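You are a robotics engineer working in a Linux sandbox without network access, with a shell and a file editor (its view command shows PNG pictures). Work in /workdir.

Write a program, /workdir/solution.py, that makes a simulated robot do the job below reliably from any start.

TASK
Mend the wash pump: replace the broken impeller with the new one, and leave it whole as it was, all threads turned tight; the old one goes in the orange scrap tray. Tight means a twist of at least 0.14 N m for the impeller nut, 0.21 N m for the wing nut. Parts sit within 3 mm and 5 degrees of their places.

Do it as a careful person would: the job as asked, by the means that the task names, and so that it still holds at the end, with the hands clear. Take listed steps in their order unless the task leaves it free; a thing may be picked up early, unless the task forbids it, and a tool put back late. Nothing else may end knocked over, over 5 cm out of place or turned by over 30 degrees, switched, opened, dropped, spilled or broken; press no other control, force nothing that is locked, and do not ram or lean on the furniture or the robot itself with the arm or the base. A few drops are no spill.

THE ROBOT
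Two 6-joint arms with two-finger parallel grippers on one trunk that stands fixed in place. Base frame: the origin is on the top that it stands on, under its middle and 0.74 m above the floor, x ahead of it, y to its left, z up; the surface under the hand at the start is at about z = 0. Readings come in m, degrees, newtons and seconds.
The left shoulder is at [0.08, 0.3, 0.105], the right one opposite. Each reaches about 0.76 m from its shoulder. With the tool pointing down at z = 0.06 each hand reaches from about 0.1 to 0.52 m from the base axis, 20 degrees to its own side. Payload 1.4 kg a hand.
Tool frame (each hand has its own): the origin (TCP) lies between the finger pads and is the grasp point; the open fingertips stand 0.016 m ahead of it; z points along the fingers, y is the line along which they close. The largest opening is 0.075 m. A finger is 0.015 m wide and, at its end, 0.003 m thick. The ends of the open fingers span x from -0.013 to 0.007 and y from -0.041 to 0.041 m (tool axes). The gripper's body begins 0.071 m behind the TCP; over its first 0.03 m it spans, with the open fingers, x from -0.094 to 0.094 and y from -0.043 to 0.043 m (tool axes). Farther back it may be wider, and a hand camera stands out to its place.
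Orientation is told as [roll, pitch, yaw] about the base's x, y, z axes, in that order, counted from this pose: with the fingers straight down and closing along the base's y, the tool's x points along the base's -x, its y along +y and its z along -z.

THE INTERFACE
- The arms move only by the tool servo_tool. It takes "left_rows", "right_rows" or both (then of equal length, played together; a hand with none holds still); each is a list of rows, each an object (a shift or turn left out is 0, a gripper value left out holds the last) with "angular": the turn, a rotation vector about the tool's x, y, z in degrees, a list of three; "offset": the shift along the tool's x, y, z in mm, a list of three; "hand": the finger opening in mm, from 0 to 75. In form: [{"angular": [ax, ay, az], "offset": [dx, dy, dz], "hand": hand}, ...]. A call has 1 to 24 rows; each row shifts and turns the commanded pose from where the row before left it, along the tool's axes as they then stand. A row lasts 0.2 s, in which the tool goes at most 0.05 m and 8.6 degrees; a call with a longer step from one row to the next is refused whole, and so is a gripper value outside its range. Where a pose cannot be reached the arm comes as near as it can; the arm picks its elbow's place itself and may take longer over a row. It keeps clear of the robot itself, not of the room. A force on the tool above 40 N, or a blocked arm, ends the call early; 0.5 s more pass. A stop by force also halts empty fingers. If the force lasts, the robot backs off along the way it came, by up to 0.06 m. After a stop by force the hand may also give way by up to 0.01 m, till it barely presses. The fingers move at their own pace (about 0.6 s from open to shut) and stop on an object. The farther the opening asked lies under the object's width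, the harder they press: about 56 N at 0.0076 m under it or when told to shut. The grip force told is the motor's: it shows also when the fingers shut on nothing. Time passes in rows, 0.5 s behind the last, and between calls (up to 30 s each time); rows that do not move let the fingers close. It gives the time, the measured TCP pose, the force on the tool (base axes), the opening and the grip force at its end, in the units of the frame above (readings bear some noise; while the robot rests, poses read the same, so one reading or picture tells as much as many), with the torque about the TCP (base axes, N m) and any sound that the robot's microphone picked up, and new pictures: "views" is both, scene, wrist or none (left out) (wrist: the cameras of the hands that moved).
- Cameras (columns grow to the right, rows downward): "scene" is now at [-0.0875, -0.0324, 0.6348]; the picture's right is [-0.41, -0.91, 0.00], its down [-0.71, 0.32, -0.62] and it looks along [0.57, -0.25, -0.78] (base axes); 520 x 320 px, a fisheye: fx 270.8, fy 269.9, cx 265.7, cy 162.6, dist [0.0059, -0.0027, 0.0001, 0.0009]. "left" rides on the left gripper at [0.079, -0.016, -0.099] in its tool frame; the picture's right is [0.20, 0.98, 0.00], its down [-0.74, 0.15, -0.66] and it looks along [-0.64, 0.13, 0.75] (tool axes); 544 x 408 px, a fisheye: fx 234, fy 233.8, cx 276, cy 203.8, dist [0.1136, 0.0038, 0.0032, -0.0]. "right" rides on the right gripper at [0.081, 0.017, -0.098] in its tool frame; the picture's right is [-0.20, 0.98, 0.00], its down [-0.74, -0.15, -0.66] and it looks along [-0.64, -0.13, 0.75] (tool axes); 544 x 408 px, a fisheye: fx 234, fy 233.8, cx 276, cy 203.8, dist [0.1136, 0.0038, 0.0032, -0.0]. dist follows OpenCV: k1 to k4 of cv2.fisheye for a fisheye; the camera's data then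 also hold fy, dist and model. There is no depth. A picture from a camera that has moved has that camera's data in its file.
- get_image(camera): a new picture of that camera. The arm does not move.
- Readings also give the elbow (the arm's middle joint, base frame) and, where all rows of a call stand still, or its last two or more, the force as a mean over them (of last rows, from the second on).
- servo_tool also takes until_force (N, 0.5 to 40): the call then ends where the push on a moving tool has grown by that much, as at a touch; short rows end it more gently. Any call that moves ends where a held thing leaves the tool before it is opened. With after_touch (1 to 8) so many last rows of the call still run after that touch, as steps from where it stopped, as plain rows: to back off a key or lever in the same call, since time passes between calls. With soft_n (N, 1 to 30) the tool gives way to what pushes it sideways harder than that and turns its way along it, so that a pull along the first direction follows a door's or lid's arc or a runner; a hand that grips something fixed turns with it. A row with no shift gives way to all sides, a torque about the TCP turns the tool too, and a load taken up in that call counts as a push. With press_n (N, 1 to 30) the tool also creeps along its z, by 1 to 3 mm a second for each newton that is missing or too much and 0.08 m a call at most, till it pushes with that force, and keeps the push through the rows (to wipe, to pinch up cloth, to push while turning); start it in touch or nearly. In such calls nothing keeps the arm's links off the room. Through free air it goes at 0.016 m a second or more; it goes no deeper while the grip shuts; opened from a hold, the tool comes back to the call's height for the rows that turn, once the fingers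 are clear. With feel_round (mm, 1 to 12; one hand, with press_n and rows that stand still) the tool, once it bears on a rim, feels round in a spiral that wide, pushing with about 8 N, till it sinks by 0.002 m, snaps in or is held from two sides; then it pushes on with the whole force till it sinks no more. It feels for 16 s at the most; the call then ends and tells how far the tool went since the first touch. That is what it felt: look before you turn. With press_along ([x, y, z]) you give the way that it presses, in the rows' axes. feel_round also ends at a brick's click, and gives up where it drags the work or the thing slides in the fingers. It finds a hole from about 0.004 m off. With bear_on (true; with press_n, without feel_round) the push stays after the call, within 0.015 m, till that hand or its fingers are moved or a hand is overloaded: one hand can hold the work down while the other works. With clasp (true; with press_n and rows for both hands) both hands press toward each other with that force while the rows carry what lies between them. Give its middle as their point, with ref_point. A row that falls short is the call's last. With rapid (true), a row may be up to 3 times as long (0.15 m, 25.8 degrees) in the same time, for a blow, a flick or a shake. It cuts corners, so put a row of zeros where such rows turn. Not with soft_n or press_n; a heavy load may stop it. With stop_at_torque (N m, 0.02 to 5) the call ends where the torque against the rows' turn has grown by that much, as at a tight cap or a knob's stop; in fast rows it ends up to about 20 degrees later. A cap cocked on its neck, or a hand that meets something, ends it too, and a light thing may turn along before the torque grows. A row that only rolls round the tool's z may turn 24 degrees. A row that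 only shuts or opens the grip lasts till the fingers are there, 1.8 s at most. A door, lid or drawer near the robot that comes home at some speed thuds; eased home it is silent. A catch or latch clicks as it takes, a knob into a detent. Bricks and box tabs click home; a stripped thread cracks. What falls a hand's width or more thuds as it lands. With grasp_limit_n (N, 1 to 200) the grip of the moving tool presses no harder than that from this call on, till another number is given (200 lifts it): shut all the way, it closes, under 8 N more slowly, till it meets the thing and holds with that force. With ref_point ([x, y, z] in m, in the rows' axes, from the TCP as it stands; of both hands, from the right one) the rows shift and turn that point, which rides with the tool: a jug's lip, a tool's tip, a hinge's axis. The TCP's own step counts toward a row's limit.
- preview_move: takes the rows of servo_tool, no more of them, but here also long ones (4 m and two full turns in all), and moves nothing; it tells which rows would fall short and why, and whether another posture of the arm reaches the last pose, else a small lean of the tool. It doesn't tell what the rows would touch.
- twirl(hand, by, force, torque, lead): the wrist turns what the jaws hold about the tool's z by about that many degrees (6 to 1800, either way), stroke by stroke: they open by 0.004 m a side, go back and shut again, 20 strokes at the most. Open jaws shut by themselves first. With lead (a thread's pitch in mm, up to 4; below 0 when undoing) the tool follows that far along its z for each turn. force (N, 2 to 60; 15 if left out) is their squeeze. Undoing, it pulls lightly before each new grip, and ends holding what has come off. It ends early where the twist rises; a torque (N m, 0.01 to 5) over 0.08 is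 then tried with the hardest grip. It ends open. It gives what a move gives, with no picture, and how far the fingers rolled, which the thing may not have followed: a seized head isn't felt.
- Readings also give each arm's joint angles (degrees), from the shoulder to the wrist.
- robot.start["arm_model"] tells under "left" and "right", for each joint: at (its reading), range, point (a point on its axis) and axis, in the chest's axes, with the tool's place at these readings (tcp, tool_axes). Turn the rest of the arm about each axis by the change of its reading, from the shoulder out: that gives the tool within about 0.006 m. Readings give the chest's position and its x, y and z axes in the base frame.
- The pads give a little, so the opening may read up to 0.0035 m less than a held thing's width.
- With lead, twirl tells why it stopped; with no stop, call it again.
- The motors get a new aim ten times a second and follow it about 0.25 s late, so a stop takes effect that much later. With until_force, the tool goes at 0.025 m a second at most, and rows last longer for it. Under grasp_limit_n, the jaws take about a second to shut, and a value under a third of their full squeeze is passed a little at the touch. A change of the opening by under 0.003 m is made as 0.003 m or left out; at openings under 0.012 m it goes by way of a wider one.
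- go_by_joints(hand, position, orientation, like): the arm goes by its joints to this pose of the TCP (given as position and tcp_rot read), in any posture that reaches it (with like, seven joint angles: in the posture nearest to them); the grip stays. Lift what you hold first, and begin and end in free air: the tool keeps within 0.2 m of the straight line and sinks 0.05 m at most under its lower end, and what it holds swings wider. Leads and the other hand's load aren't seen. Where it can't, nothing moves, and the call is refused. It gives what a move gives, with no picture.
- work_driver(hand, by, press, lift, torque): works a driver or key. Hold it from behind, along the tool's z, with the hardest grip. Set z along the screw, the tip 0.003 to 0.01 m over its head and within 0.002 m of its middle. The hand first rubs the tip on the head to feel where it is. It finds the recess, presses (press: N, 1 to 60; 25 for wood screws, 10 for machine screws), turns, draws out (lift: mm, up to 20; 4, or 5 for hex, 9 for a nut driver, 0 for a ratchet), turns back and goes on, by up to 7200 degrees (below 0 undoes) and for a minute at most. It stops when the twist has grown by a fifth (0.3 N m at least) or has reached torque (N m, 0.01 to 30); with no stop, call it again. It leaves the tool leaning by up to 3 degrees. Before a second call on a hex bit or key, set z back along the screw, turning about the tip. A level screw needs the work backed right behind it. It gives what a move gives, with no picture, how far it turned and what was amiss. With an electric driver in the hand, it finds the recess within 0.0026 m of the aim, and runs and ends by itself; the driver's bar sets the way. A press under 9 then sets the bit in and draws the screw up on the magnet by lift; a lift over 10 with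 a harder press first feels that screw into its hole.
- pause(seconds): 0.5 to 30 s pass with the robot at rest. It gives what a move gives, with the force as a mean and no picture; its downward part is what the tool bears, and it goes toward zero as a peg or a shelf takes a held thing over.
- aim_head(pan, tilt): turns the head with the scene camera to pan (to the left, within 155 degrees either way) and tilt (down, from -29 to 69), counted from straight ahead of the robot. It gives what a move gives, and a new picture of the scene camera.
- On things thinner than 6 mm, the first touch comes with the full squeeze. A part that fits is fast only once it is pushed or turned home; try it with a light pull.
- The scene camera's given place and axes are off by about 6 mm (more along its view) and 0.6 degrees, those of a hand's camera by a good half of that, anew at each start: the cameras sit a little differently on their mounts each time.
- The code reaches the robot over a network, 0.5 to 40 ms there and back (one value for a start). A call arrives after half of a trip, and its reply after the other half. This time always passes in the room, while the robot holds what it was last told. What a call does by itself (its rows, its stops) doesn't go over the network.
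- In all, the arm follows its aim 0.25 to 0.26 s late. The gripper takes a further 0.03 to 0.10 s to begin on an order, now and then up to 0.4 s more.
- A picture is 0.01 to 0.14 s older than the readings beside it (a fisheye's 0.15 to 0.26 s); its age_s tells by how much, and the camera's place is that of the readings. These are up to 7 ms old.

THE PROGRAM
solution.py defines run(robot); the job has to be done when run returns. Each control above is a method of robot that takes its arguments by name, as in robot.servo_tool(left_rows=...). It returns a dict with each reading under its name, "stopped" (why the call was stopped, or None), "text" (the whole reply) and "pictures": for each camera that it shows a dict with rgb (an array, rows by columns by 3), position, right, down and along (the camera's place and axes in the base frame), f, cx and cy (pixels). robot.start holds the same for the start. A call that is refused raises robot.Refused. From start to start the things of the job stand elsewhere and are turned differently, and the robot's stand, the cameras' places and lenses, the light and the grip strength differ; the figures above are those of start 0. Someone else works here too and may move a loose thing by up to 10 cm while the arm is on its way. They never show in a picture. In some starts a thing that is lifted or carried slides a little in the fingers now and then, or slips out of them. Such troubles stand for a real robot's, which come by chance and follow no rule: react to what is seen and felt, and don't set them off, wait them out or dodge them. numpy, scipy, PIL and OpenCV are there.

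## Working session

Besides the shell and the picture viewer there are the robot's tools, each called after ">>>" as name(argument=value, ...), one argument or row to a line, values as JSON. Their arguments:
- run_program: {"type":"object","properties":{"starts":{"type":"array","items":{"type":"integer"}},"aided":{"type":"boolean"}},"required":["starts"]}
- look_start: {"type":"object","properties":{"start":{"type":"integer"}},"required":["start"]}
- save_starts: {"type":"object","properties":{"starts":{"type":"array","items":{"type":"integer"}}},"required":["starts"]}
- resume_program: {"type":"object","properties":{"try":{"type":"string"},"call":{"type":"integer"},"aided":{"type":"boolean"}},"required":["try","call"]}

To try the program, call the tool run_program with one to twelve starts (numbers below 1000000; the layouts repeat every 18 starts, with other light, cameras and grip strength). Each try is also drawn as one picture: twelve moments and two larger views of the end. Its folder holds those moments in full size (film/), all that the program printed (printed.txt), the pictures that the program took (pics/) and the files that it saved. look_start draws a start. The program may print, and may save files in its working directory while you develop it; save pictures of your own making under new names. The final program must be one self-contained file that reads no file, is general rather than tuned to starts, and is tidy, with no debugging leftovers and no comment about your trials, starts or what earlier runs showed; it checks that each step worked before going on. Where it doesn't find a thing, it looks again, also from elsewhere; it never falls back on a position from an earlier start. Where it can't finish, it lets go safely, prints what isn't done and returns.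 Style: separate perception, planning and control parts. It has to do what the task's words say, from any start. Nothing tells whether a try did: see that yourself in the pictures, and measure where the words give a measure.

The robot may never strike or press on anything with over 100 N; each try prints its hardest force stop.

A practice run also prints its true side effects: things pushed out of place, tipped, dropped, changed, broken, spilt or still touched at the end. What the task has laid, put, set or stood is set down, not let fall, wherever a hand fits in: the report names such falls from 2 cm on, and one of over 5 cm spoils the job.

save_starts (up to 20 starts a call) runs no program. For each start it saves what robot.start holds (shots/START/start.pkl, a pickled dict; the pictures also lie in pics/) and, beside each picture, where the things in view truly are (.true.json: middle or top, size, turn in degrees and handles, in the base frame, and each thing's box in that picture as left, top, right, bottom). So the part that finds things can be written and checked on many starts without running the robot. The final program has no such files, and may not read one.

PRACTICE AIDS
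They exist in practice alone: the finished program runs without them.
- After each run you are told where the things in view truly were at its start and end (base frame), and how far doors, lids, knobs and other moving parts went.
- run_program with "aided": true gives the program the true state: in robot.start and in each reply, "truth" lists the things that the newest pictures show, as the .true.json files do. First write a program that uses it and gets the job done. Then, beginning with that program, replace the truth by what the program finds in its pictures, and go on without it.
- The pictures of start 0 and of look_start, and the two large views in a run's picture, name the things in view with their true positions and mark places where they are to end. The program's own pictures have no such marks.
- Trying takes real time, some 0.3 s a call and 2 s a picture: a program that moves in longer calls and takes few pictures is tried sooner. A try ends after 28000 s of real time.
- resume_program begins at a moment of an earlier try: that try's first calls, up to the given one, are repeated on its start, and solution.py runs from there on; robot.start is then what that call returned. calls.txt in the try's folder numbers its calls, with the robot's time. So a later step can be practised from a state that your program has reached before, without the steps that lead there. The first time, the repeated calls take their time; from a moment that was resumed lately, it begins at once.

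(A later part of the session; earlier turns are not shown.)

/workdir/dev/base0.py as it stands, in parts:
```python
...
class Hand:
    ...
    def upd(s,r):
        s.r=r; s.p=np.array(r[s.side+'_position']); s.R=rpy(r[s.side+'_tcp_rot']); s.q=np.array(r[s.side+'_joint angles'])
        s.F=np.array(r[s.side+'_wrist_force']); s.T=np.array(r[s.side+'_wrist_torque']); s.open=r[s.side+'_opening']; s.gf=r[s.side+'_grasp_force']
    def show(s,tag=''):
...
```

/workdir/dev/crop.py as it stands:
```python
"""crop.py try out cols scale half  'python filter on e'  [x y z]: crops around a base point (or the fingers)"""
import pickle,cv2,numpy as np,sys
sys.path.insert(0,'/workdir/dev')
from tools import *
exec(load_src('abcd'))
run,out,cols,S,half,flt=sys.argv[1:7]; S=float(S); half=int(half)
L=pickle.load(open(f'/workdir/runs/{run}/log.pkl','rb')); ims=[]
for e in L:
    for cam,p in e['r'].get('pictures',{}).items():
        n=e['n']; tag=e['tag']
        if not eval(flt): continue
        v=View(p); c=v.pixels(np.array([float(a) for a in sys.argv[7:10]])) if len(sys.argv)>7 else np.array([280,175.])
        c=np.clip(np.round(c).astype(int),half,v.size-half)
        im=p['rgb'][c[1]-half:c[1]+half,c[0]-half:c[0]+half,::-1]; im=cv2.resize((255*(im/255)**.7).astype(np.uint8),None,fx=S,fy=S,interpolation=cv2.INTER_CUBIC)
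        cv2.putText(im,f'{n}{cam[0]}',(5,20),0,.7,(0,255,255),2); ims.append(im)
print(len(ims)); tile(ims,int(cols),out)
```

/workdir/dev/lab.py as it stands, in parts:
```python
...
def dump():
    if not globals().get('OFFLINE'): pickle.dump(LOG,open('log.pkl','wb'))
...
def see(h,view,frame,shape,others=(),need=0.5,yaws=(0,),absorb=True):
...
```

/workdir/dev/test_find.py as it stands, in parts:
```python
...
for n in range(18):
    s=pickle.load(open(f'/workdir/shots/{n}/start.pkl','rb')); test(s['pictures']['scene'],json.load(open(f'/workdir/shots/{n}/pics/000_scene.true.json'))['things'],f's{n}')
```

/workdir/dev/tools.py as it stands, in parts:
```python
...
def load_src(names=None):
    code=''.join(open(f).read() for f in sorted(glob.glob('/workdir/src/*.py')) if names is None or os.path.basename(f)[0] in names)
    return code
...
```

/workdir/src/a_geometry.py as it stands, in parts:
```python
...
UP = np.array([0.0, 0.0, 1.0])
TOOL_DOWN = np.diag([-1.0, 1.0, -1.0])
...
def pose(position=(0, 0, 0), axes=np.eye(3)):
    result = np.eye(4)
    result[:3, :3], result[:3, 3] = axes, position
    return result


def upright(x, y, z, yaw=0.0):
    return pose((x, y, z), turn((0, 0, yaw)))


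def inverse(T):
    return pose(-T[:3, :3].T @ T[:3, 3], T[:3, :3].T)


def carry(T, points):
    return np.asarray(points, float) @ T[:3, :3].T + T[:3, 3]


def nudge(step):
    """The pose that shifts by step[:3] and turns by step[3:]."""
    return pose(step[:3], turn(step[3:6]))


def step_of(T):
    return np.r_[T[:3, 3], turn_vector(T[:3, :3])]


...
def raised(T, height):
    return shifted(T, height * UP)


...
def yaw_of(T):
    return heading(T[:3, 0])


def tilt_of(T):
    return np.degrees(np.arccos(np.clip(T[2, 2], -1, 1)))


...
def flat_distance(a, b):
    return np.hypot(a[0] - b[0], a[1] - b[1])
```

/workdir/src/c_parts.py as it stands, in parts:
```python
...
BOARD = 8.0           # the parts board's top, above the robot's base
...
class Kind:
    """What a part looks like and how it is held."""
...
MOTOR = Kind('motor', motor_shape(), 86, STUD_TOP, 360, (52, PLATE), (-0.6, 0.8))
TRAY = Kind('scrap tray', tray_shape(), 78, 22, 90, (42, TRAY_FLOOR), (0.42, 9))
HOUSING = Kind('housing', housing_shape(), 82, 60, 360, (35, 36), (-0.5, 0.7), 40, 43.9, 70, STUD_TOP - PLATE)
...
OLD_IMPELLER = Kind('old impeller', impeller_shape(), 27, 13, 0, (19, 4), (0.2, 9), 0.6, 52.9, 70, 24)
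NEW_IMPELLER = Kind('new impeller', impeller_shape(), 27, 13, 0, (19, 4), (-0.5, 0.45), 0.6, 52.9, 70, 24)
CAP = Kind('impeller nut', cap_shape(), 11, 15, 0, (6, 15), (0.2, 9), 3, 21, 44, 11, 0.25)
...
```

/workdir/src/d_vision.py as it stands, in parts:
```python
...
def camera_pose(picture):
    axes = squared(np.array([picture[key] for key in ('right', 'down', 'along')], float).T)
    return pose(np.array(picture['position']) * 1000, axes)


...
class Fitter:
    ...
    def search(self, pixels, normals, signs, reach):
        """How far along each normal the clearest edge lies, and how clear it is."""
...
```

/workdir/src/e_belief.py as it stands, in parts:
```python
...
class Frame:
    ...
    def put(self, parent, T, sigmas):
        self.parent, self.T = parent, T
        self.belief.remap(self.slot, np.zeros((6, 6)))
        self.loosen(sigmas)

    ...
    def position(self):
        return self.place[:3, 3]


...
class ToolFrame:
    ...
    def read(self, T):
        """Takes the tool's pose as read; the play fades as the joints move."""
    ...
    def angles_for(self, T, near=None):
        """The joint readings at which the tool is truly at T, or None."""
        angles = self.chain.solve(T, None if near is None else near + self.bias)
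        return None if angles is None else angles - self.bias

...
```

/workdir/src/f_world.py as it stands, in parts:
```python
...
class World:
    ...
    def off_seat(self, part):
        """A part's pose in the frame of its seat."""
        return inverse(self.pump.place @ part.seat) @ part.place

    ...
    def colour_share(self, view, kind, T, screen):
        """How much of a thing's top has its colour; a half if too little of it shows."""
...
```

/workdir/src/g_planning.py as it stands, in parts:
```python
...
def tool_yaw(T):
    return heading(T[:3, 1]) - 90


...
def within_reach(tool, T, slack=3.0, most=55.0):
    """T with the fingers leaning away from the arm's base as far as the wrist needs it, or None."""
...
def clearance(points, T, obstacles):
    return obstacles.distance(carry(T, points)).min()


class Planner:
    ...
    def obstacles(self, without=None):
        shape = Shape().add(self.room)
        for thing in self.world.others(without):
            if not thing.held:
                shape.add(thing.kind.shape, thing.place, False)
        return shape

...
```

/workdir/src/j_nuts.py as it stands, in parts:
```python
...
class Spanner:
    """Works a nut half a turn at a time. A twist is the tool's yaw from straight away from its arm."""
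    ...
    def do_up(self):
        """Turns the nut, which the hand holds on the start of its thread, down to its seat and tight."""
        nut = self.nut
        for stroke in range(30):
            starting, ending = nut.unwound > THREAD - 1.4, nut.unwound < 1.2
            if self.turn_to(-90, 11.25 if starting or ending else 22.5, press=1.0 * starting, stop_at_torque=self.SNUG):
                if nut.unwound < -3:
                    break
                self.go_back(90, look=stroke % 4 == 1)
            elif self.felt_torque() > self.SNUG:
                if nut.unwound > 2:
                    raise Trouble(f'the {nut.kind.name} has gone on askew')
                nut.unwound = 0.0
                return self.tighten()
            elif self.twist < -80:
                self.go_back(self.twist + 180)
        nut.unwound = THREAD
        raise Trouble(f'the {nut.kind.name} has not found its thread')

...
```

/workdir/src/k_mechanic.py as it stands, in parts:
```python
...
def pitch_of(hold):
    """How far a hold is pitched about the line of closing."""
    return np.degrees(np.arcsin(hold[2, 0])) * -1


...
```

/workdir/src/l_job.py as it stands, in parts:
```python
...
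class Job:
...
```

```bash
cd /workdir && mkdir -p dev/old && mv dev/t[1-9].py dev/lab.py dev/base0.py dev/vis0.py dev/fake.py dev/crop.py dev/old/ && cat > dev/spy.py <<'E'


# ---------------------------------------------------------------- dev wrapper
import io, os, pickle, time, traceback
cv2.setNumThreads(1)
np.set_printoptions(precision=2, suppress=True, linewidth=220)
RESUME = None      # (try, call)
STOP_AFTER = 99    # step
TRACE = None
SPY = None
JOB = None
NAMES = {'motor': 'wash pump motor', 'scrap tray': 'orange scrap tray', 'housing': 'pump housing',
         'old impeller': 'broken impeller'}


def say(*a):
    if TRACE:
        TRACE.write(' '.join(str(x) for x in a) + '\n'); TRACE.flush()


def _shared():
    return {k: v for k, v in globals().items() if isinstance(v, (type, Kind)) and getattr(v, '__module__', '') == Kind.__module__}


def freeze(job):
    by_id = {id(v): k for k, v in _shared().items()}
    by_id[id(job.robot)] = '#robot'; by_id[id(job.world.cells)] = '#cells'
    class P(pickle.Pickler):
        def persistent_id(s, o): return by_id.get(id(o))
    f = io.BytesIO(); P(f, 4).dump(job)
    return f.getvalue()


def thaw(data, robot):
    class U(pickle.Unpickler):
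        def persistent_load(s, k):
            return robot if k == '#robot' else World().cells if k == '#cells' else globals()[k]
    return U(io.BytesIO(data)).load()


class Spy:
    def __init__(s, robot, n=0):
        s.robot, s.start, s.Refused, s.n, s.truth, s.t = robot, robot.start, robot.Refused, n, [], 0
        s.log = open('log.pkl', 'wb'); s.snaps = open('snaps.pkl', 'wb')
        s.note('start', {}, s.start)

    def note(s, name, kw, r):
        if r.get('truth'): s.truth = r['truth']
        s.t = r.get('t', s.t)
        slim = {k: v for k, v in r.items() if k not in ('pictures', 'text')}
        slim['pictures'] = {c: {k: v for k, v in p.items() if k != 'rgb'} for c, p in r.get('pictures', {}).items()}
        pickle.dump(dict(n=s.n, name=name, kw=kw, r=slim), s.log); s.log.flush()
        for l in r.get('text', '').split('\n'):
            if l and not l.startswith(('t:', 'left_', 'right_', 'chest', 'head pan', 'left joints', 'right joints', 'taken', 'stops so far')):
                say('   !', s.n, l[:160])

    def __getattr__(s, name):
        def g(**kw):
            try:
                r = getattr(s.robot, name)(**kw)
            except s.Refused as e:
                say('   ! refused', name, e); raise
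            s.n += 1; s.note(name, kw, r)
            return r
        return g

    def snap(s, tag):
        pickle.dump((s.n, tag, freeze(JOB)), s.snaps); s.snaps.flush()

    def true(s, thing):
        name = NAMES.get(thing.kind.name, thing.kind.name)
        ts = [t for t in s.truth if t['name'] == name]
        if not ts: return ''
        t = min(ts, key=lambda t: flat_distance(np.array(t['centre']) * 1000, thing.position))
        p = np.r_[np.array(t['centre'][:2]), t['foot_top_z'][0]] * 1000
        motor = [m for m in s.truth if m['name'] == 'wash pump motor']
        text = f"| true {p} yaw {t['yaw']} tilt {t.get('tilt')}"
        if motor and thing.seat is not None and flat_distance(thing.position, JOB.world.pump.position) < 90:
            m = motor[0]; M = upright(*np.array(m['centre'][:2]) * 1000, m['foot_top_z'][0] * 1000, m['yaw'] + 90)
            text += f" offseat {carry(inverse(M @ thing.seat), p)}"
        return text


def wrap_method(cls, name):
    def deco(fn):
        old = getattr(cls, name)
        setattr(cls, name, lambda self, *a, **k: fn(old, self, *a, **k))
    return deco


@wrap_method(Hand, 'play')
def _play(old, h, rows, **options):
    try:
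        return old(h, rows, **options)
    finally:
        T, R, e = h.place, h.reading[:3, :3], h.miss
        cmd = [round(r['hand'], 1) for r in rows if 'hand' in r]
        say(f"#{SPY.n} [{SPY.t:.0f}] {h.side[0]} {len(rows)}r {cmd or ''}{options or ''} p{T[:3, 3].round(1)} yaw {tool_yaw(T):.1f} lean {tilt_of(T @ pose((0, 0, 0), TOOL_DOWN)):.1f}"
            f" lag{(R @ e[:3]).round(1)}{(R @ e[3:]).round(1)} F{h.force.round(1)} T{h.torque} o {h.opening:.1f} g {h.squeeze:.0f} q4 {h.tool.angles[3]:.0f}")


@wrap_method(Hand, 'look')
def _look(old, h):
    v = old(h); SPY.snap('look ' + h.side); return v


@wrap_method(Head, 'look')
def _hlook(old, h, pan):
    v = old(h, pan); SPY.snap('look scene'); return v


FITS = []


@wrap_method(Fitter, 'best')
def _best(old, f, *a):
    fit = old(f, *a); FITS.append((f, fit)); del FITS[:-4]; return fit


@wrap_method(World, 'see')
def _see(old, w, view, thing):
    del FITS[:]
    t0 = time.process_time(); ok = old(w, view, thing)
    text = ' / '.join(f"{fit.support:.2f} n{fit.count} d{step_of(inverse(f.guess) @ fit.T).round(1)}" for f, fit in FITS)
    if FITS: text += f" col {w.colour_share(view, thing.kind, FITS[0][1].T, FITS[0][0].screen):.2f} sd{np.sqrt(np.diag(FITS[0][0].covariance)).round(1)}"
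    say(f"   see@{SPY.n} {thing.kind.name} {'ok' if ok else 'NO'} {text} {time.process_time() - t0:.1f}s")
    off = f" offseat {w.off_seat(thing)[:3, 3]}" if thing.seat is not None and flat_distance(thing.position, w.pump.position) < 90 else ''
    held = f" inhand {carry(thing.T, thing.kind.tips * UP).round(1)}" if thing.held else ''
    say(f"        at {thing.position.round(1)} yaw {yaw_of(thing.place):.1f} tilt {tilt_of(thing.place):.1f}{off}{held}", SPY.true(thing))
    return ok


@wrap_method(World, 'see_fingers')
def _fingers(old, w, view, tool, opening):
    ok = old(w, view, tool, opening); f, fit = FITS[-1]
    say(f"   fingers@{SPY.n} {'ok' if ok else 'NO'} {fit.support:.2f} n{fit.count} d{step_of(inverse(f.guess) @ fit.T).round(1)}")
    return ok


@wrap_method(World, 'search')
def _search(old, w, view, thing, *a):
    t0 = time.process_time(); ok = old(w, view, thing, *a)
    say(f"   search@{SPY.n} {thing.kind.name} {'ok' if ok else 'NO'} {a} at {thing.position.round(1)} yaw {yaw_of(thing.place):.1f} tilt {tilt_of(thing.place):.1f} {time.process_time() - t0:.1f}s", SPY.true(thing) if ok else '')
    return ok


@wrap_method(Planner, 'grasp')
def _grasp(old, p, part, destination):
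    t0 = time.process_time(); plan = old(p, part, destination)
    say(f"   plan {part.kind.name} -> {destination.__name__}:", plan and f"{'right' if plan[0].camera_side > 0 else 'left'} yaw {tool_yaw(part.place @ plan[1]):.0f} pitch {pitch_of(plan[1]):.0f}", f"{time.process_time() - t0:.1f}s")
    return plan


@wrap_method(Spanner, 'turn_to')
def _turn(old, s, *a, **k):
    done = old(s, *a, **k)
    say(f"        twist {s.twist:.1f} unwound {s.nut.unwound:.3f}", '' if done else 'STOPPED')
    return done


@wrap_method(Mechanic, 'back_off')
def _back(old, m):
    say('!!!!!! TROUBLE', traceback.format_exc().strip().split('\n')[-1]); return old(m)


@wrap_method(Job, 'attempt')
def _attempt(old, job, name, action):
    if job.done > STOP_AFTER: raise SystemExit
    say(f'====== step {job.done} {name} at call {SPY.n} t {SPY.t:.0f} cpu {time.process_time():.0f}'); SPY.snap('step')
    return old(job, name, action)


def load_snap(run, call, tag=None):
    f, found = open(f'/workdir/runs/{run}/snaps.pkl', 'rb'), None
    while True:
        try: n, t, data = pickle.load(f)
        except EOFError: return found
        if n == call and (tag is None or t.startswith(tag)): found = data
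        if n > call: return found


def run(robot):
    global TRACE, SPY, JOB
    TRACE = open('trace.txt', 'w'); SPY = Spy(robot, RESUME[1] if RESUME else 0)
    JOB = thaw(load_snap(*RESUME, 'step'), SPY) if RESUME else Job(SPY)
    try:
        JOB.run()
    except SystemExit:
        print('stopped on purpose')
    except Exception:
        say(traceback.format_exc()); print(traceback.format_exc())
    say(f'====== end t {SPY.t:.0f} calls {SPY.n} cpu {time.process_time():.0f}')
    print(f't {SPY.t:.0f} calls {SPY.n} cpu {time.process_time():.0f}')
E
cat > dev/fake.py <<'E'
"""A kinematic stand-in for the robot, to catch slips of the pen before a real try. usage: fake.py layout"""
import os; os.environ['OMP_NUM_THREADS']='1'; os.environ['OPENBLAS_NUM_THREADS']='1'
import pickle,json,sys,numpy as np
sys.path.insert(0,'/workdir/dev'); from tools import load_src
N=int(sys.argv[1]); REAL=len(sys.argv)>2
exec(load_src())
TRUTH={}
for f in ('scene','right','left'):
    for t in json.load(open(f'/workdir/shots/{N}/pics/000_{f}.true.json'))['things']: TRUTH.setdefault(t['name'],t)
LAY=pickle.load(open('/workdir/dev/layouts.pkl','rb'))[N]
def fake_search(w,view,thing,centre,reach,floor=BOARD):
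    key={'motor':'pump','scrap tray':'tray','new impeller':'new'}[thing.kind.name]
    x,y,yaw=LAY[key]; thing.put(None,upright(x,y,BOARD,yaw),np.ones(6)*.5); thing.lost=False; return True
def fake_map(w,view,within=None):
    c=w.cells; ok=(abs(c[:,0]-270)<143)&(abs(c[:,1]-LAY['pump'][1])<408)
    w.bare[:]=ok
real_see=World.see
def fake_see(w,view,thing):
    if REAL: real_see(w,view,thing)
    return True
World.search=fake_search; World.map_board=fake_map; World.see=fake_see; World.see_fingers=lambda *a:True
if not REAL: World.turn_scores=lambda w,v,t:np.eye(36)[(N*7+int(t.seat[1,3]))%36]
NUT=[None]
_init=Spanner.__init__
def init(s,*a): _init(s,*a); NUT[0]=s
Spanner.__init__=init
exec(open('/workdir/dev/spy.py').read())
class Fake:
    class Refused(Exception): pass
    def __init__(s,n):
        s.start=pickle.load(open(f'/workdir/shots/{n}/start.pkl','rb'))
        s.r={k:v for k,v in s.start.items() if k!='pictures'}; s.T={}; s.M={}; s.t=0; s.w={}
        for h in ('left','right'):
            s.T[h]=pose(np.array(s.r[h+'_position'])*1000,Rotation.from_euler('xyz',s.r[h+'_tcp_rot'],degrees=True).as_matrix()@TOOL_DOWN); s.M[h]=inverse(s.T[h])@camera_pose(s.start['pictures'][h])
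    def reply(s):
        for h,T in s.T.items(): s.r[h+'_position']=T[:3,3]/1000; s.r[h+'_tcp_rot']=Rotation.from_matrix(T[:3,:3]@TOOL_DOWN).as_euler('xyz',degrees=True)
        s.r['t']=s.t; s.r['text']=''; return dict(s.r)
    def servo_tool(s,**kw):
        s.r['stopped']=None
        for h in s.T:
            rows=kw.get(h+'_rows',[]); assert len(rows)<=24; k=3 if kw.get('rapid') else 1
            rolled=0
            for r in rows:
                o,a=r.get('offset',[0,0,0]),r.get('angular',[0,0,0]); assert np.linalg.norm(o)<=50*k and np.linalg.norm(a)<=8.6*k,r
                assert all(type(x) is float for x in list(o)+list(a)) or not ('offset' in r),r
                s.T[h]=s.T[h]@nudge(np.r_[o,a]); s.t+=.2; rolled+=a[2]
                if 'hand' in r:
                    assert 0<=r['hand']<=75; tip=carry(s.T[h],(0,0,14))
                    near=[t for t in JOB.world.things if t.kind.width and not t.lost and np.linalg.norm(carry(t.place,t.kind.tips*UP)-tip)<9]
                    near=min(near,key=lambda t:np.linalg.norm(carry(t.place,t.kind.tips*UP)-tip)).kind.width if near else 0
                    s.r[h+'_opening']=max(r['hand'],near)/1000; s.r[h+'_grasp_force']=np.clip(7.4*(near-r['hand']),0,53); s.t+=.4
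                if 'stop_at_torque' in kw and NUT[0].nut.unwound-rolled/360<0.1: s.r['stopped']='torque'; break
            if rows:
                sp=NUT[0]; tz=0
                if sp and s.r[h+'_grasp_force']>5 and flat_distance(sp.nut.position,s.T[h][:3,3])<10: tz=max(0,(0.2-(sp.nut.unwound-rolled/360)))*1.5 if sp.nut.unwound>0.05 else 0.1-sp.nut.unwound*8
                s.r[h+'_wrist_torque']=[0,0,tz]
        s.t+=.5; return s.reply()
    def get_image(s,camera):
        p=dict(s.start['pictures'][camera]); p['rgb']=np.full_like(p['rgb'],90)
        if camera in s.T:
            C=s.T[camera]@s.M[camera]; p.update(position=C[:3,3]/1000,right=C[:3,0],down=C[:3,1],along=C[:3,2])
        return dict(stopped=None,text='',pictures={camera:p})
    def aim_head(s,pan,tilt): return dict(s.reply(),pictures=s.get_image('scene')['pictures'])
os.makedirs(f'/tmp/fake{N}',exist_ok=True); os.chdir(f'/tmp/fake{N}')
Spy.snap=lambda s,tag: None if tag!='step' else thaw(freeze(JOB),s)
run(Fake(N))
E
python3 - <<'E'
import json,pickle,glob,re
L={}
for n in range(18):
    T={}
    for f in ('scene','right','left'):
        for t in json.load(open(f'/workdir/shots/{n}/pics/000_{f}.true.json'))['things']: T.setdefault(t['name'],t)
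    for f in glob.glob(f'/workdir/runs/010_start{n}/log.pkl'):
        for e in pickle.load(open(f,'rb')):
            for t in e['r'].get('truth') or []: T.setdefault(t['name'],t)
    d={}
    for k,name in (('pump','wash pump motor'),('tray','orange scrap tray'),('new','new impeller')):
        if name in T: t=T[name]; d[k]=(t['centre'][0]*1000,t['centre'][1]*1000,t['yaw']+(90 if k=='pump' else 0))
    L[n]=d; print(n,{k:tuple(round(x) for x in v) for k,v in d.items()})
pickle.dump(L,open('/workdir/dev/layouts.pkl','wb'))
E
```

```text
0 {'pump': (260, -100, 0), 'tray': (229, -386, 171), 'new': (222, -261, 57)}
1 {'pump': (260, 0, 0), 'tray': (250, -310, -90), 'new': (136, -203, -54)}
2 {'pump': (260, 0, 0), 'tray': (250, -310, -90), 'new': (289, -155, 44)}
3 {'pump': (260, 0, 0), 'tray': (269, -258, 36), 'new': (140, -174, 14)}
4 {'pump': (260, 0, 0), 'tray': (250, -310, -90), 'new': (132, -69, -125)}
5 {'pump': (260, 50, 0), 'tray': (250, -260, -90), 'new': (254, -142, -99)}
6 {'pump': (260, 0, 0), 'tray': (246, -258, -8), 'new': (103, -129, -145)}
7 {'pump': (260, 0, 0), 'tray': (250, -310, -90), 'new': (244, -212, -5)}
8 {'pump': (260, 0, 0), 'tray': (250, -310, -90), 'new': (236, -201, 69)}
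9 {'pump': (260, 0, 0), 'tray': (250, -310, -90), 'new': (195, -141, -71)}
10 {'pump': (260, 0, 0), 'tray': (250, -310, -90), 'new': (160, -152, 124)}
11 {'pump': (260, 0, 0), 'tray': (261, -260, -34), 'new': (175, -125, 91)}
12 {'pump': (260, -100, 0), 'tray': (217, -398, -97), 'new': (180, -237, -119)}
13 {'pump': (260, -50, 0), 'tray': (250, -360, -90), 'new': (228, -179, -29)}
14 {'pump': (260, 0, 0), 'tray': (250, -310, -90), 'new': (113, -94, 128)}
15 {'pump': (260, 50, 0), 'tray': (206, -212, -86), 'new': (138, -25, 31)}
16 {'pump': (260, 50, 0), 'tray': (250, -260, -90), 'new': (277, -107, -112)}
17 {'pump': (260, 0, 0), 'tray': (250, -310, -90), 'new': (245, -137, 38)}
```

```bash
cd /workdir && time python3 dev/fake.py 5 real; grep -a "======\|TROUBLE\|plan " /tmp/fake5/trace.txt | head -70
```

```text
Traceback (most recent call last):
  File "<string>", line 187, in run
  File "<string>", line 1902, in run
  File "<string>", line 87, in <lambda>
  File "<string>", line 170, in _attempt
  File "<string>", line 1886, in attempt
  File "<string>", line 1425, in calibrate
  File "<string>", line 1440, in learn_camera
  File "<string>", line 87, in <lambda>
  File "<string>", line 135, in _fingers
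IndexError: list index out of range

t 12 calls 6 cpu 1
====== step 0 find the pump at call 0 t 0 cpu 0
====== step 1 learn how the hands are off at call 3 t 7 cpu 1
====== end t 12 calls 6 cpu 1
real	0m0.977s
user	0m0.676s
sys	0m0.135s
```

```bash
cd /workdir && sed -i 's/World.see_fingers=lambda \*a:True/_sf=World.see_fingers; World.see_fingers=lambda *a:(_sf(*a),True)[1]/' dev/fake.py && time python3 dev/fake.py 5 real; grep -a "======\|TROUBLE\|plan " /tmp/fake5/trace.txt | head -70
```

```text
Trying to take off the impeller nut: there is no clear way for the left arm.
Trying to take off the impeller nut: there is no clear way for the left arm.
Trying to take off the impeller nut: there is no clear way for the left arm.
Trying to take off the impeller nut: there is no clear way for the left arm.
Trying to take off the impeller nut: there is no clear way for the left arm.
Trying to take off the impeller nut: there is no clear way for the left arm.
Trying to set down the impeller nut: there is no clear way for the left arm.
Trying to set down the impeller nut: there is no clear way for the left arm.
Trying to set down the impeller nut: there is no clear way for the left arm.
Trying to set down the impeller nut: there is no clear way for the left arm.
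Trying to set down the impeller nut: there is no clear way for the left arm.
Trying to set down the impeller nut: there is no clear way for the left arm.
Not done: take off the impeller nut; put the old impeller in the tray; fit the new impeller; fit the impeller nut; fit the guide ring; fit the housing; fit the wing nut; fit the wing nut; fit the wing nut; take the hands away.
t 581 calls 309 cpu 48
====== step 0 find the pump at call 0 t 0 cpu 0
====== step 1 learn how the hands are off at call 3 t 7 cpu 0
====== step 2 take off the wing nut at call 38 t 61 cpu 10
   plan wing nut -> on_board: left yaw 0 pitch 2 0.1s
====== step 3 take off the wing nut at call 96 t 181 cpu 14
   plan wing nut -> on_board: left yaw 0 pitch -0 0.1s
====== step 4 take off the wing nut at call 154 t 296 cpu 18
   plan wing nut -> on_board: left yaw 0 pitch -0 0.1s
====== step 5 take off the housing at call 211 t 410 cpu 21
   plan housing -> on_board: left yaw -51 pitch 6 0.3s
====== step 6 take off the guide ring at call 232 t 439 cpu 23
   plan guide ring -> on_board: left yaw -36 pitch -0 0.2s
====== step 7 take off the impeller nut at call 253 t 466 cpu 25
   plan impeller nut -> on_board: left yaw -156 pitch -0 0.1s
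!!!!!! TROUBLE Trouble: there is no clear way for the left arm
!!!!!! TROUBLE Trouble: there is no clear way for the left arm
!!!!!! TROUBLE Trouble: there is no clear way for the left arm
!!!!!! TROUBLE Trouble: there is no clear way for the left arm
!!!!!! TROUBLE Trouble: there is no clear way for the left arm
!!!!!! TROUBLE Trouble: there is no clear way for the left arm
====== step 7 set down the impeller nut at call 302 t 570 cpu 38
!!!!!! TROUBLE Trouble: there is no clear way for the left arm
!!!!!! TROUBLE Trouble: there is no clear way for the left arm
!!!!!! TROUBLE Trouble: there is no clear way for the left arm
!!!!!! TROUBLE Trouble: there is no clear way for the left arm
!!!!!! TROUBLE Trouble: there is no clear way for the left arm
!!!!!! TROUBLE Trouble: there is no clear way for the left arm
====== step 7 take the hands away at call 308 t 576 cpu 48
====== end t 581 calls 309 cpu 48
real	0m48.347s
user	0m47.555s
sys	0m0.543s
```

```bash
cd /workdir && grep -av "see@\|^        " /tmp/fake5/trace.txt | cut -c1-130 | awk '/step 2/,/step 3/' | head -14;  grep -av "see@\|^        " /tmp/fake5/trace.txt | cut -c1-130 | awk '/step 5/,/TROUBLE/' | sed 's/lag.*//' | awk 'NR<42 || NR>66'
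```

```text
====== step 2 take off the wing nut at call 38 t 61 cpu 10
   plan wing nut -> on_board: left yaw 0 pitch 2 0.1s
#39 [65] r 22r  p[ 208.5 -512.4  185. ] yaw -55.0 lean 4.9 lag[ 0. -0.  0.][-0. -0.  0.] F[ 0.3  0.4 -0.2] T[0. 0. 0.] o 75.0 g 0 
#40 [71] l 21r [42.0] p[319.1  50.5 166.2] yaw -0.1 lean 5.7 lag[-0.  0.  0.][ 0. -0. -0.] F[0.5 0.9 0.5] T[0. 0. 0.] o 42.0 g 0 q
#42 [73] l 8r {'until_force': 15} p[319.7  50.  132.7] yaw -0.0 lean 2.0 lag[-0.  0. -0.][ 0. -0. -0.] F[0.5 0.9 0.5] T[0. 0. 0.] 
#44 [74] l 3r  p[319.7  50.  129.7] yaw -0.0 lean 2.0 lag[-0.  0.  0.][-0. -0. -0.] F[0.5 0.9 0.5] T[0. 0. 0.] o 42.0 g 0 q4 81
#45 [75] l 3r [10.4] p[319.7  50.  129.7] yaw -0.0 lean 2.0 lag[-0.  0.  0.][-0. -0. -0.] F[0.5 0.9 0.5] T[0.  0.  0.1] o 13.4 g 2
#46 [78] l 8r [0.0]{'rapid': True} p[319.8  49.7 129.9] yaw 46.1 lean 2.0 lag[-0.  0. -0.][-0. -0. -0.] F[0.5 0.9 0.5] T[0.  0.  0
#47 [81] l 11r [42.0]{'rapid': True} p[320.2  50.3 129.9] yaw -133.9 lean 2.0 lag[ 0.  0. -0.][ 0. -0.  0.] F[0.5 0.9 0.5] T[0. 0.
#49 [82] l 3r  p[320.2  50.3 129.9] yaw -133.9 lean 2.0 lag[ 0.  0. -0.][ 0.  0. -0.] F[0.5 0.9 0.5] T[0. 0. 0.] o 42.0 g 0 q4 80
#50 [85] l 10r [0.0]{'rapid': True} p[319.8  49.7 130.4] yaw 46.1 lean 2.0 lag[0. 0. 0.][ 0. -0. -0.] F[0.5 0.9 0.5] T[0. 0. 0.] o
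#51 [88] l 10r [42.0]{'rapid': True} p[320.2  50.3 130.4] yaw -133.9 lean 2.0 lag[-0.  0. -0.][ 0.  0. -0.] F[0.5 0.9 0.5] T[0. 0.
#52 [91] l 10r [10.4]{'rapid': True} p[319.8  49.7 130.9] yaw 46.1 lean 2.0 lag[ 0.  0. -0.][ 0. -0. -0.] F[0.5 0.9 0.5] T[0. 0. 0
#53 [94] l 10r [42.0]{'rapid': True} p[320.2  50.3 130.9] yaw -133.9 lean 2.0 lag[ 0. -0. -0.][ 0. -0. -0.] F[0.5 0.9 0.5] T[0. 0.
====== step 5 take off the housing at call 211 t 410 cpu 21
   plan housing -> on_board: left yaw -51 pitch 6 0.3s
#212 [414] l 14r [70.0] p[259.3  50.8 170.6] yaw -51.3 lean 6.0 
#214 [416] l 8r {'until_force': 15} p[259.3  50.8 133.6] yaw -51.3 lean 6.0 
#216 [417] l 3r  p[259.3  50.8 130.6] yaw -51.3 lean 6.0 
#217 [418] l 3r [39.4] p[259.3  50.8 130.6] yaw -51.3 lean 6.0 
#218 [422] l 16r {'until_force': 15} p[259.3  50.8 181.6] yaw -51.3 lean 6.0 
#219 [423] l 4r  p[259.1  51.1 196.6] yaw -51.3 lean 8.0 
#221 [427] l 14r  p[229.3 245.8  99.6] yaw -51.3 lean 6.0 
#223 [428] l 6r  p[229.3 245.8  69.6] yaw -51.3 lean 6.0 
#224 [430] l 4r {'until_force': 8} p[229.3 245.8  65.6] yaw -51.3 lean 6.0 
#225 [431] l 4r {'until_force': 8} p[229.3 245.8  62.6] yaw -51.3 lean 6.0 
#226 [432] l 4r {'until_force': 8} p[229.3 245.8  60.1] yaw -51.3 lean 6.0 
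#227 [434] l 4r {'until_force': 8} p[229.3 245.8  57.6] yaw -51.3 lean 6.0 
#228 [435] l 4r {'until_force': 8} p[229.3 245.8  55.1] yaw -51.3 lean 6.0 
#229 [436] l 4r {'until_force': 8} p[229.3 245.8  52.6] yaw -51.3 lean 6.0 
#230 [438] l 3r [70.0] p[229.3 245.8  52.6] yaw -51.3 lean 6.0 
#231 [439] l 6r  p[229.3 245.8  94.6] yaw -51.3 lean 6.0 
====== step 6 take off the guide ring at call 232 t 439 cpu 23
   plan guide ring -> on_board: left yaw -36 pitch -0 0.2s
#233 [443] l 12r [58.0] p[260.  50. 144.] yaw -36.3 lean 0.0 
#235 [444] l 6r {'until_force': 15} p[260.   50.  118.5] yaw -36.3 lean 0.0 
#237 [446] l 3r  p[260.   50.  115.5] yaw -36.3 lean 0.0 
#238 [447] l 3r [29.0] p[260.   50.  115.5] yaw -36.3 lean 0.0 
#239 [449] l 7r {'until_force': 15} p[260.   50.  135.5] yaw -36.3 lean 0.0 
#240 [450] l 4r  p[260.   50.  150.5] yaw -36.3 lean 0.0 
#242 [454] l 18r  p[320.  320.   84.5] yaw 4.4 lean 0.0 
#244 [456] l 5r  p[320.  320.   54.5] yaw 4.4 lean 0.0 
#245 [457] l 4r {'until_force': 8} p[320.  320.   50.5] yaw 4.4 lean 0.0 
#246 [458] l 4r {'until_force': 8} p[320.  320.   47.5] yaw 4.4 lean 0.0 
#247 [460] l 4r {'until_force': 8} p[320. 320.  45.] yaw 4.4 lean 0.0 
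#248 [461] l 4r {'until_force': 8} p[320.  320.   42.5] yaw 4.4 lean 0.0 
#249 [462] l 4r {'until_force': 8} p[320. 320.  40.] yaw 4.4 lean 0.0 
#250 [464] l 4r {'until_force': 8} p[320.  320.   37.5] yaw 4.4 lean 0.0 
#251 [465] l 3r [58.0] p[320.  320.   37.5] yaw 4.4 lean 0.0 
#252 [466] l 4r  p[320. 320.  68.] yaw 4.4 lean 0.0 
====== step 7 take off the impeller nut at call 253 t 466 cpu 25
   plan impeller nut -> on_board: left yaw -156 pitch -0 0.1s
#255 [473] l 25r [44.0] p[260.  50. 142.] yaw -141.3 lean 0.0 
#257 [475] l 6r {'until_force': 15} p[260.  50. 113.] yaw -141.3 lean 0.0 
#259 [476] l 3r  p[260.  50. 110.] yaw -141.3 lean 0.0 
#289 [548] l 10r [44.0]{'rapid': True} p[260.   50.  115.5] yaw -141.3 lean 0.0 
#290 [551] l 10r [18.0]{'rapid': True} p[260.  50. 116.] yaw 38.7 lean 0.0 
#291 [554] l 10r [44.0]{'rapid': True} p[260.  50. 116.] yaw -141.3 lean 0.0 
#292 [557] l 10r [18.0]{'rapid': True} p[260.  50. 116.] yaw 38.7 lean 0.0 
#293 [559] l 3r [16.5] p[260.  50. 116.] yaw 38.7 lean 0.0 
#294 [561] l 8r {'until_force': 9} p[260.  50. 125.] yaw 38.7 lean 0.0 
#295 [562] l 4r  p[260.  50. 140.] yaw 38.7 lean 0.0 
!!!!!! TROUBLE Trouble: there is no clear way for the left arm
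```

```bash
cd /workdir && cat >> dev/fake.py <<'E'
E
python3 - <<'E'
import re
s=open('/workdir/dev/fake.py').read()
s=s.replace("run(Fake(N))","""_route=Planner.route
def route(p,tool,start,goal,points):
    r=_route(p,tool,start,goal,points)
    if r is None:
        pickle.dump((freeze(JOB),start,goal,points,tool.camera_side),open('/tmp/noroute.pkl','wb'))
        print('noroute',start[:3,3],goal[:3,3],tool_yaw(start),tool_yaw(goal))
        if os.environ.get('HALT'): raise SystemExit
    return r
Planner.route=route
run(Fake(N))""")
open('/workdir/dev/fake.py','w').write(s)
E
HALT=1 python3 dev/fake.py 5; python3 - <<'E'
import sys; sys.path.insert(0,'/workdir/dev'); from tools import *
exec(load_src()+open('/workdir/dev/spy.py').read())
d,start,goal,points,side=pickle.load(open('/tmp/noroute.pkl','rb'))
job=thaw(d,None); p=job.arms.planner; tool=[t for t in p.tools if t.camera_side==side][0]
first,last=tool.angles_for(start,tool.angles),tool.angles_for(goal); print(first,last)
ob=p.obstacles()
print([clearance(points,T,ob) for T in (start,goal)])
for t in job.world.things: print(t.kind.name,t.position)
for h in (140,165,190,215,240,265,290):
    for T in (start,goal):
        W=within_reach(tool,raised(T,h-T[2,3])); print(h,None if W is None else (tool.angles_for(W),clearance(points,W,ob)))
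E
```

```text
noroute [260.  50. 140.] [380. 380.  62.] 38.68496372421882 14.048877597713584
stopped on purpose
t 551 calls 288 cpu 11
[43.48 11.24 88.83 79.93 90.   82.16] [-14.06  23.62  90.36  66.03  89.99  -0.01]
[np.float64(20.349551610782555), np.float64(16.18866317332629)]
motor [260.  50.   8.]
scrap tray [ 250. -260.    8.]
new impeller [ 254. -142.    8.]
housing [230. 245.  -4.]
guide ring [320. 320.  -4.]
impeller nut [260.  50. 121.]
old impeller [260.  50.  78.]
wing nut [395. 200.  -4.]
wing nut [395. 275.  -4.]
wing nut [335. 215.  -4.]
140 (array([43.48, 11.24, 88.83, 79.93, 90.  , 82.16]), np.float64(20.350117999456785))
140 (array([-14.06,  23.17,  73.2 ,  83.63,  89.99,  -0.01]), np.float64(16.18866317332629))
165 (array([43.41, 11.08, 83.31, 84.79, 89.88, 82.1 ]), np.float64(44.53451828682976))
165 (array([-14.06,  20.06,  71.19,  84.83,  89.99,  -0.01]), np.float64(20.903231924623014))
190 (array([43.02,  7.34, 82.18, 84.76, 89.16, 81.75]), np.float64(67.22932741548644))
190 (array([-14.06,  16.37,  69.94,  84.85,  89.99,  -0.01]), np.float64(27.412913090127404))
215 (array([42.6 ,  4.11, 80.55, 84.78, 88.39, 81.43]), np.float64(87.89445460985851))
215 (array([-14.06,  13.1 ,  68.21,  84.88,  89.99,  -0.01]), np.float64(34.57551321694086))
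240 (array([42.14,  1.37, 78.49, 84.8 , 87.55, 81.15]), np.float64(106.44307965404414))
240 (array([-14.06,  10.34,  65.96,  84.95,  89.99,  -0.01]), np.float64(51.608438108875134))
265 (array([41.65, -0.89, 76.05, 84.8 , 86.66, 80.93]), np.float64(101.19854239364028))
265 (array([-14.06,   7.99,  63.33,  84.95,  89.99,  -0.01]), np.float64(76.34948359692868))
290 (array([41.14, -2.7 , 73.25, 84.77, 85.71, 80.76]), np.float64(96.85006875036069))
290 (array([-14.06,   6.06,  60.34,  84.89,  89.99,  -0.01]), np.float64(87.56071794553571))
```

```bash
cd /workdir && python3 - <<'E'
import json
for n in (0,1,5,7,13):
    T={}
    for f in ('scene','right','left'):
        for t in json.load(open(f'/workdir/shots/{n}/pics/000_{f}.true.json'))['things']: T.setdefault(t['name'],t)
    for k,t in T.items():
        if n==0 or k not in ('new impeller','broken impeller','impeller nut','guide ring','pump housing','wing nut','wash pump motor','orange scrap tray'): print(n,{a:b for a,b in t.items() if a!='box'})
E
```

```text
0 {'name': 'new impeller', 'centre': [0.222, -0.261, 0.015], 'size': [0.054, 0.054, 0.013], 'yaw': 57.0, 'tilt': 0, 'foot_top_z': [0.008, 0.021]}
0 {'name': 'guide ring', 'centre': [0.26, -0.1, 0.091], 'size': [0.076, 0.076, 0.034], 'yaw': -90.0, 'tilt': 0, 'foot_top_z': [0.074, 0.108]}
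0 {'name': 'pump housing', 'centre': [0.253, -0.1, 0.104], 'size': [0.115, 0.15, 0.06], 'yaw': -90.0, 'tilt': 0, 'foot_top_z': [0.074, 0.134]}
0 {'name': 'wing nut', 'centre': [0.32, -0.1, 0.12], 'size': [0.032, 0.015, 0.02], 'yaw': -90.0, 'tilt': 0, 'foot_top_z': [0.11, 0.13]}
0 {'name': 'scrap', 'top': [0.229, -0.386, 0.012], 'size': [0.104, 0.104], 'yaw': 171.0}
0 {'name': 'orange scrap tray', 'centre': [0.229, -0.386, 0.019], 'size': [0.11, 0.11, 0.022], 'yaw': 171.0, 'tilt': 0, 'foot_top_z': [0.008, 0.03]}
0 {'name': 'wash pump motor', 'centre': [0.26, -0.1, 0.065], 'size': [0.144, 0.144, 0.113], 'yaw': -90.0, 'tilt': 0, 'foot_top_z': [0.008, 0.121]}
0 {'name': 'pump leaflet', 'centre': [0.602, -0.124, 0.133], 'size': [0.42, 0.193, 0.265], 'yaw': -90.0, 'tilt': 0, 'foot_top_z': [0.0, 0.265]}
0 {'name': 'green parts board', 'centre': [0.27, -0.1, 0.004], 'size': [0.82, 0.29, 0.008], 'yaw': -90.0, 'tilt': 0, 'foot_top_z': [0.0, 0.008]}
0 {'name': 'teal t-shirt', 'centre': [0.311, -0.667, 0.032], 'corners': [[0.355, -0.568, 0.002], [0.211, -0.738, 0.004], [0.26, -0.768, 0.004], [0.428, -0.62, 0.008]], 'top_z': 0.111, 'own_corners': [[0.315, -0.746, 0.001], [0.307, -0.674, 0.001], [0.409, -0.618, 0.001], [0.234, -0.722, 0.001]], 'lies_open': 0.21, 'neck': [0.333, -0.583, 0.005]}
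1 {'name': 'scrap', 'top': [0.25, -0.31, 0.012], 'size': [0.104, 0.104], 'yaw': -90.0}
1 {'name': 'teal t-shirt', 'centre': [0.311, -0.567, 0.032], 'corners': [[0.355, -0.468, 0.002], [0.211, -0.638, 0.004], [0.26, -0.668, 0.004], [0.428, -0.52, 0.008]], 'top_z': 0.111, 'own_corners': [[0.315, -0.646, 0.001], [0.307, -0.574, 0.001], [0.409, -0.518, 0.001], [0.234, -0.622, 0.001]], 'lies_open': 0.21, 'neck': [0.333, -0.483, 0.005]}
1 {'name': 'green parts board', 'centre': [0.27, 0.0, 0.004], 'size': [0.82, 0.29, 0.008], 'yaw': -90.0, 'tilt': 0, 'foot_top_z': [0.0, 0.008]}
1 {'name': 'pump leaflet', 'centre': [0.595, 0.0, 0.133], 'size': [0.42, 0.193, 0.265], 'yaw': -90.0, 'tilt': 0, 'foot_top_z': [0.0, 0.265]}
5 {'name': 'scrap', 'top': [0.25, -0.26, 0.012], 'size': [0.104, 0.104], 'yaw': -90.0}
5 {'name': 'teal t-shirt', 'centre': [0.311, -0.517, 0.032], 'corners': [[0.355, -0.418, 0.002], [0.211, -0.588, 0.004], [0.26, -0.618, 0.004], [0.428, -0.47, 0.008]], 'top_z': 0.111, 'own_corners': [[0.315, -0.596, 0.001], [0.307, -0.524, 0.001], [0.409, -0.468, 0.001], [0.234, -0.572, 0.001]], 'lies_open': 0.21, 'neck': [0.333, -0.433, 0.005]}
5 {'name': 'green parts board', 'centre': [0.27, 0.05, 0.004], 'size': [0.82, 0.29, 0.008], 'yaw': -90.0, 'tilt': 0, 'foot_top_z': [0.0, 0.008]}
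5 {'name': 'pump leaflet', 'centre': [0.595, 0.05, 0.133], 'size': [0.42, 0.193, 0.265], 'yaw': -90.0, 'tilt': 0, 'foot_top_z': [0.0, 0.265]}
7 {'name': 'scrap', 'top': [0.25, -0.31, 0.012], 'size': [0.104, 0.104], 'yaw': -90.0}
7 {'name': 'teal t-shirt', 'centre': [0.311, -0.567, 0.032], 'corners': [[0.355, -0.468, 0.002], [0.211, -0.638, 0.004], [0.26, -0.668, 0.004], [0.428, -0.52, 0.008]], 'top_z': 0.111, 'own_corners': [[0.315, -0.646, 0.001], [0.307, -0.574, 0.001], [0.409, -0.518, 0.001], [0.234, -0.622, 0.001]], 'lies_open': 0.21, 'neck': [0.333, -0.483, 0.005]}
7 {'name': 'green parts board', 'centre': [0.27, 0.0, 0.004], 'size': [0.82, 0.29, 0.008], 'yaw': -90.0, 'tilt': 0, 'foot_top_z': [0.0, 0.008]}
7 {'name': 'pump leaflet', 'centre': [0.595, 0.0, 0.133], 'size': [0.42, 0.193, 0.265], 'yaw': -90.0, 'tilt': 0, 'foot_top_z': [0.0, 0.265]}
13 {'name': 'scrap', 'top': [0.25, -0.36, 0.012], 'size': [0.104, 0.104], 'yaw': -90.0}
13 {'name': 'pump leaflet', 'centre': [0.598, -0.138, 0.133], 'size': [0.42, 0.193, 0.265], 'yaw': -91.0, 'tilt': 0, 'foot_top_z': [0.0, 0.265]}
13 {'name': 'green parts board', 'centre': [0.27, -0.05, 0.004], 'size': [0.82, 0.29, 0.008], 'yaw': -90.0, 'tilt': 0, 'foot_top_z': [0.0, 0.008]}
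13 {'name': 'teal t-shirt', 'centre': [0.311, -0.617, 0.032], 'corners': [[0.355, -0.518, 0.002], [0.211, -0.688, 0.004], [0.26, -0.718, 0.004], [0.428, -0.57, 0.008]], 'top_z': 0.111, 'own_corners': [[0.315, -0.696, 0.001], [0.307, -0.624, 0.001], [0.409, -0.568, 0.001], [0.234, -0.672, 0.001]], 'lies_open': 0.21, 'neck': [0.333, -0.533, 0.005]}
```

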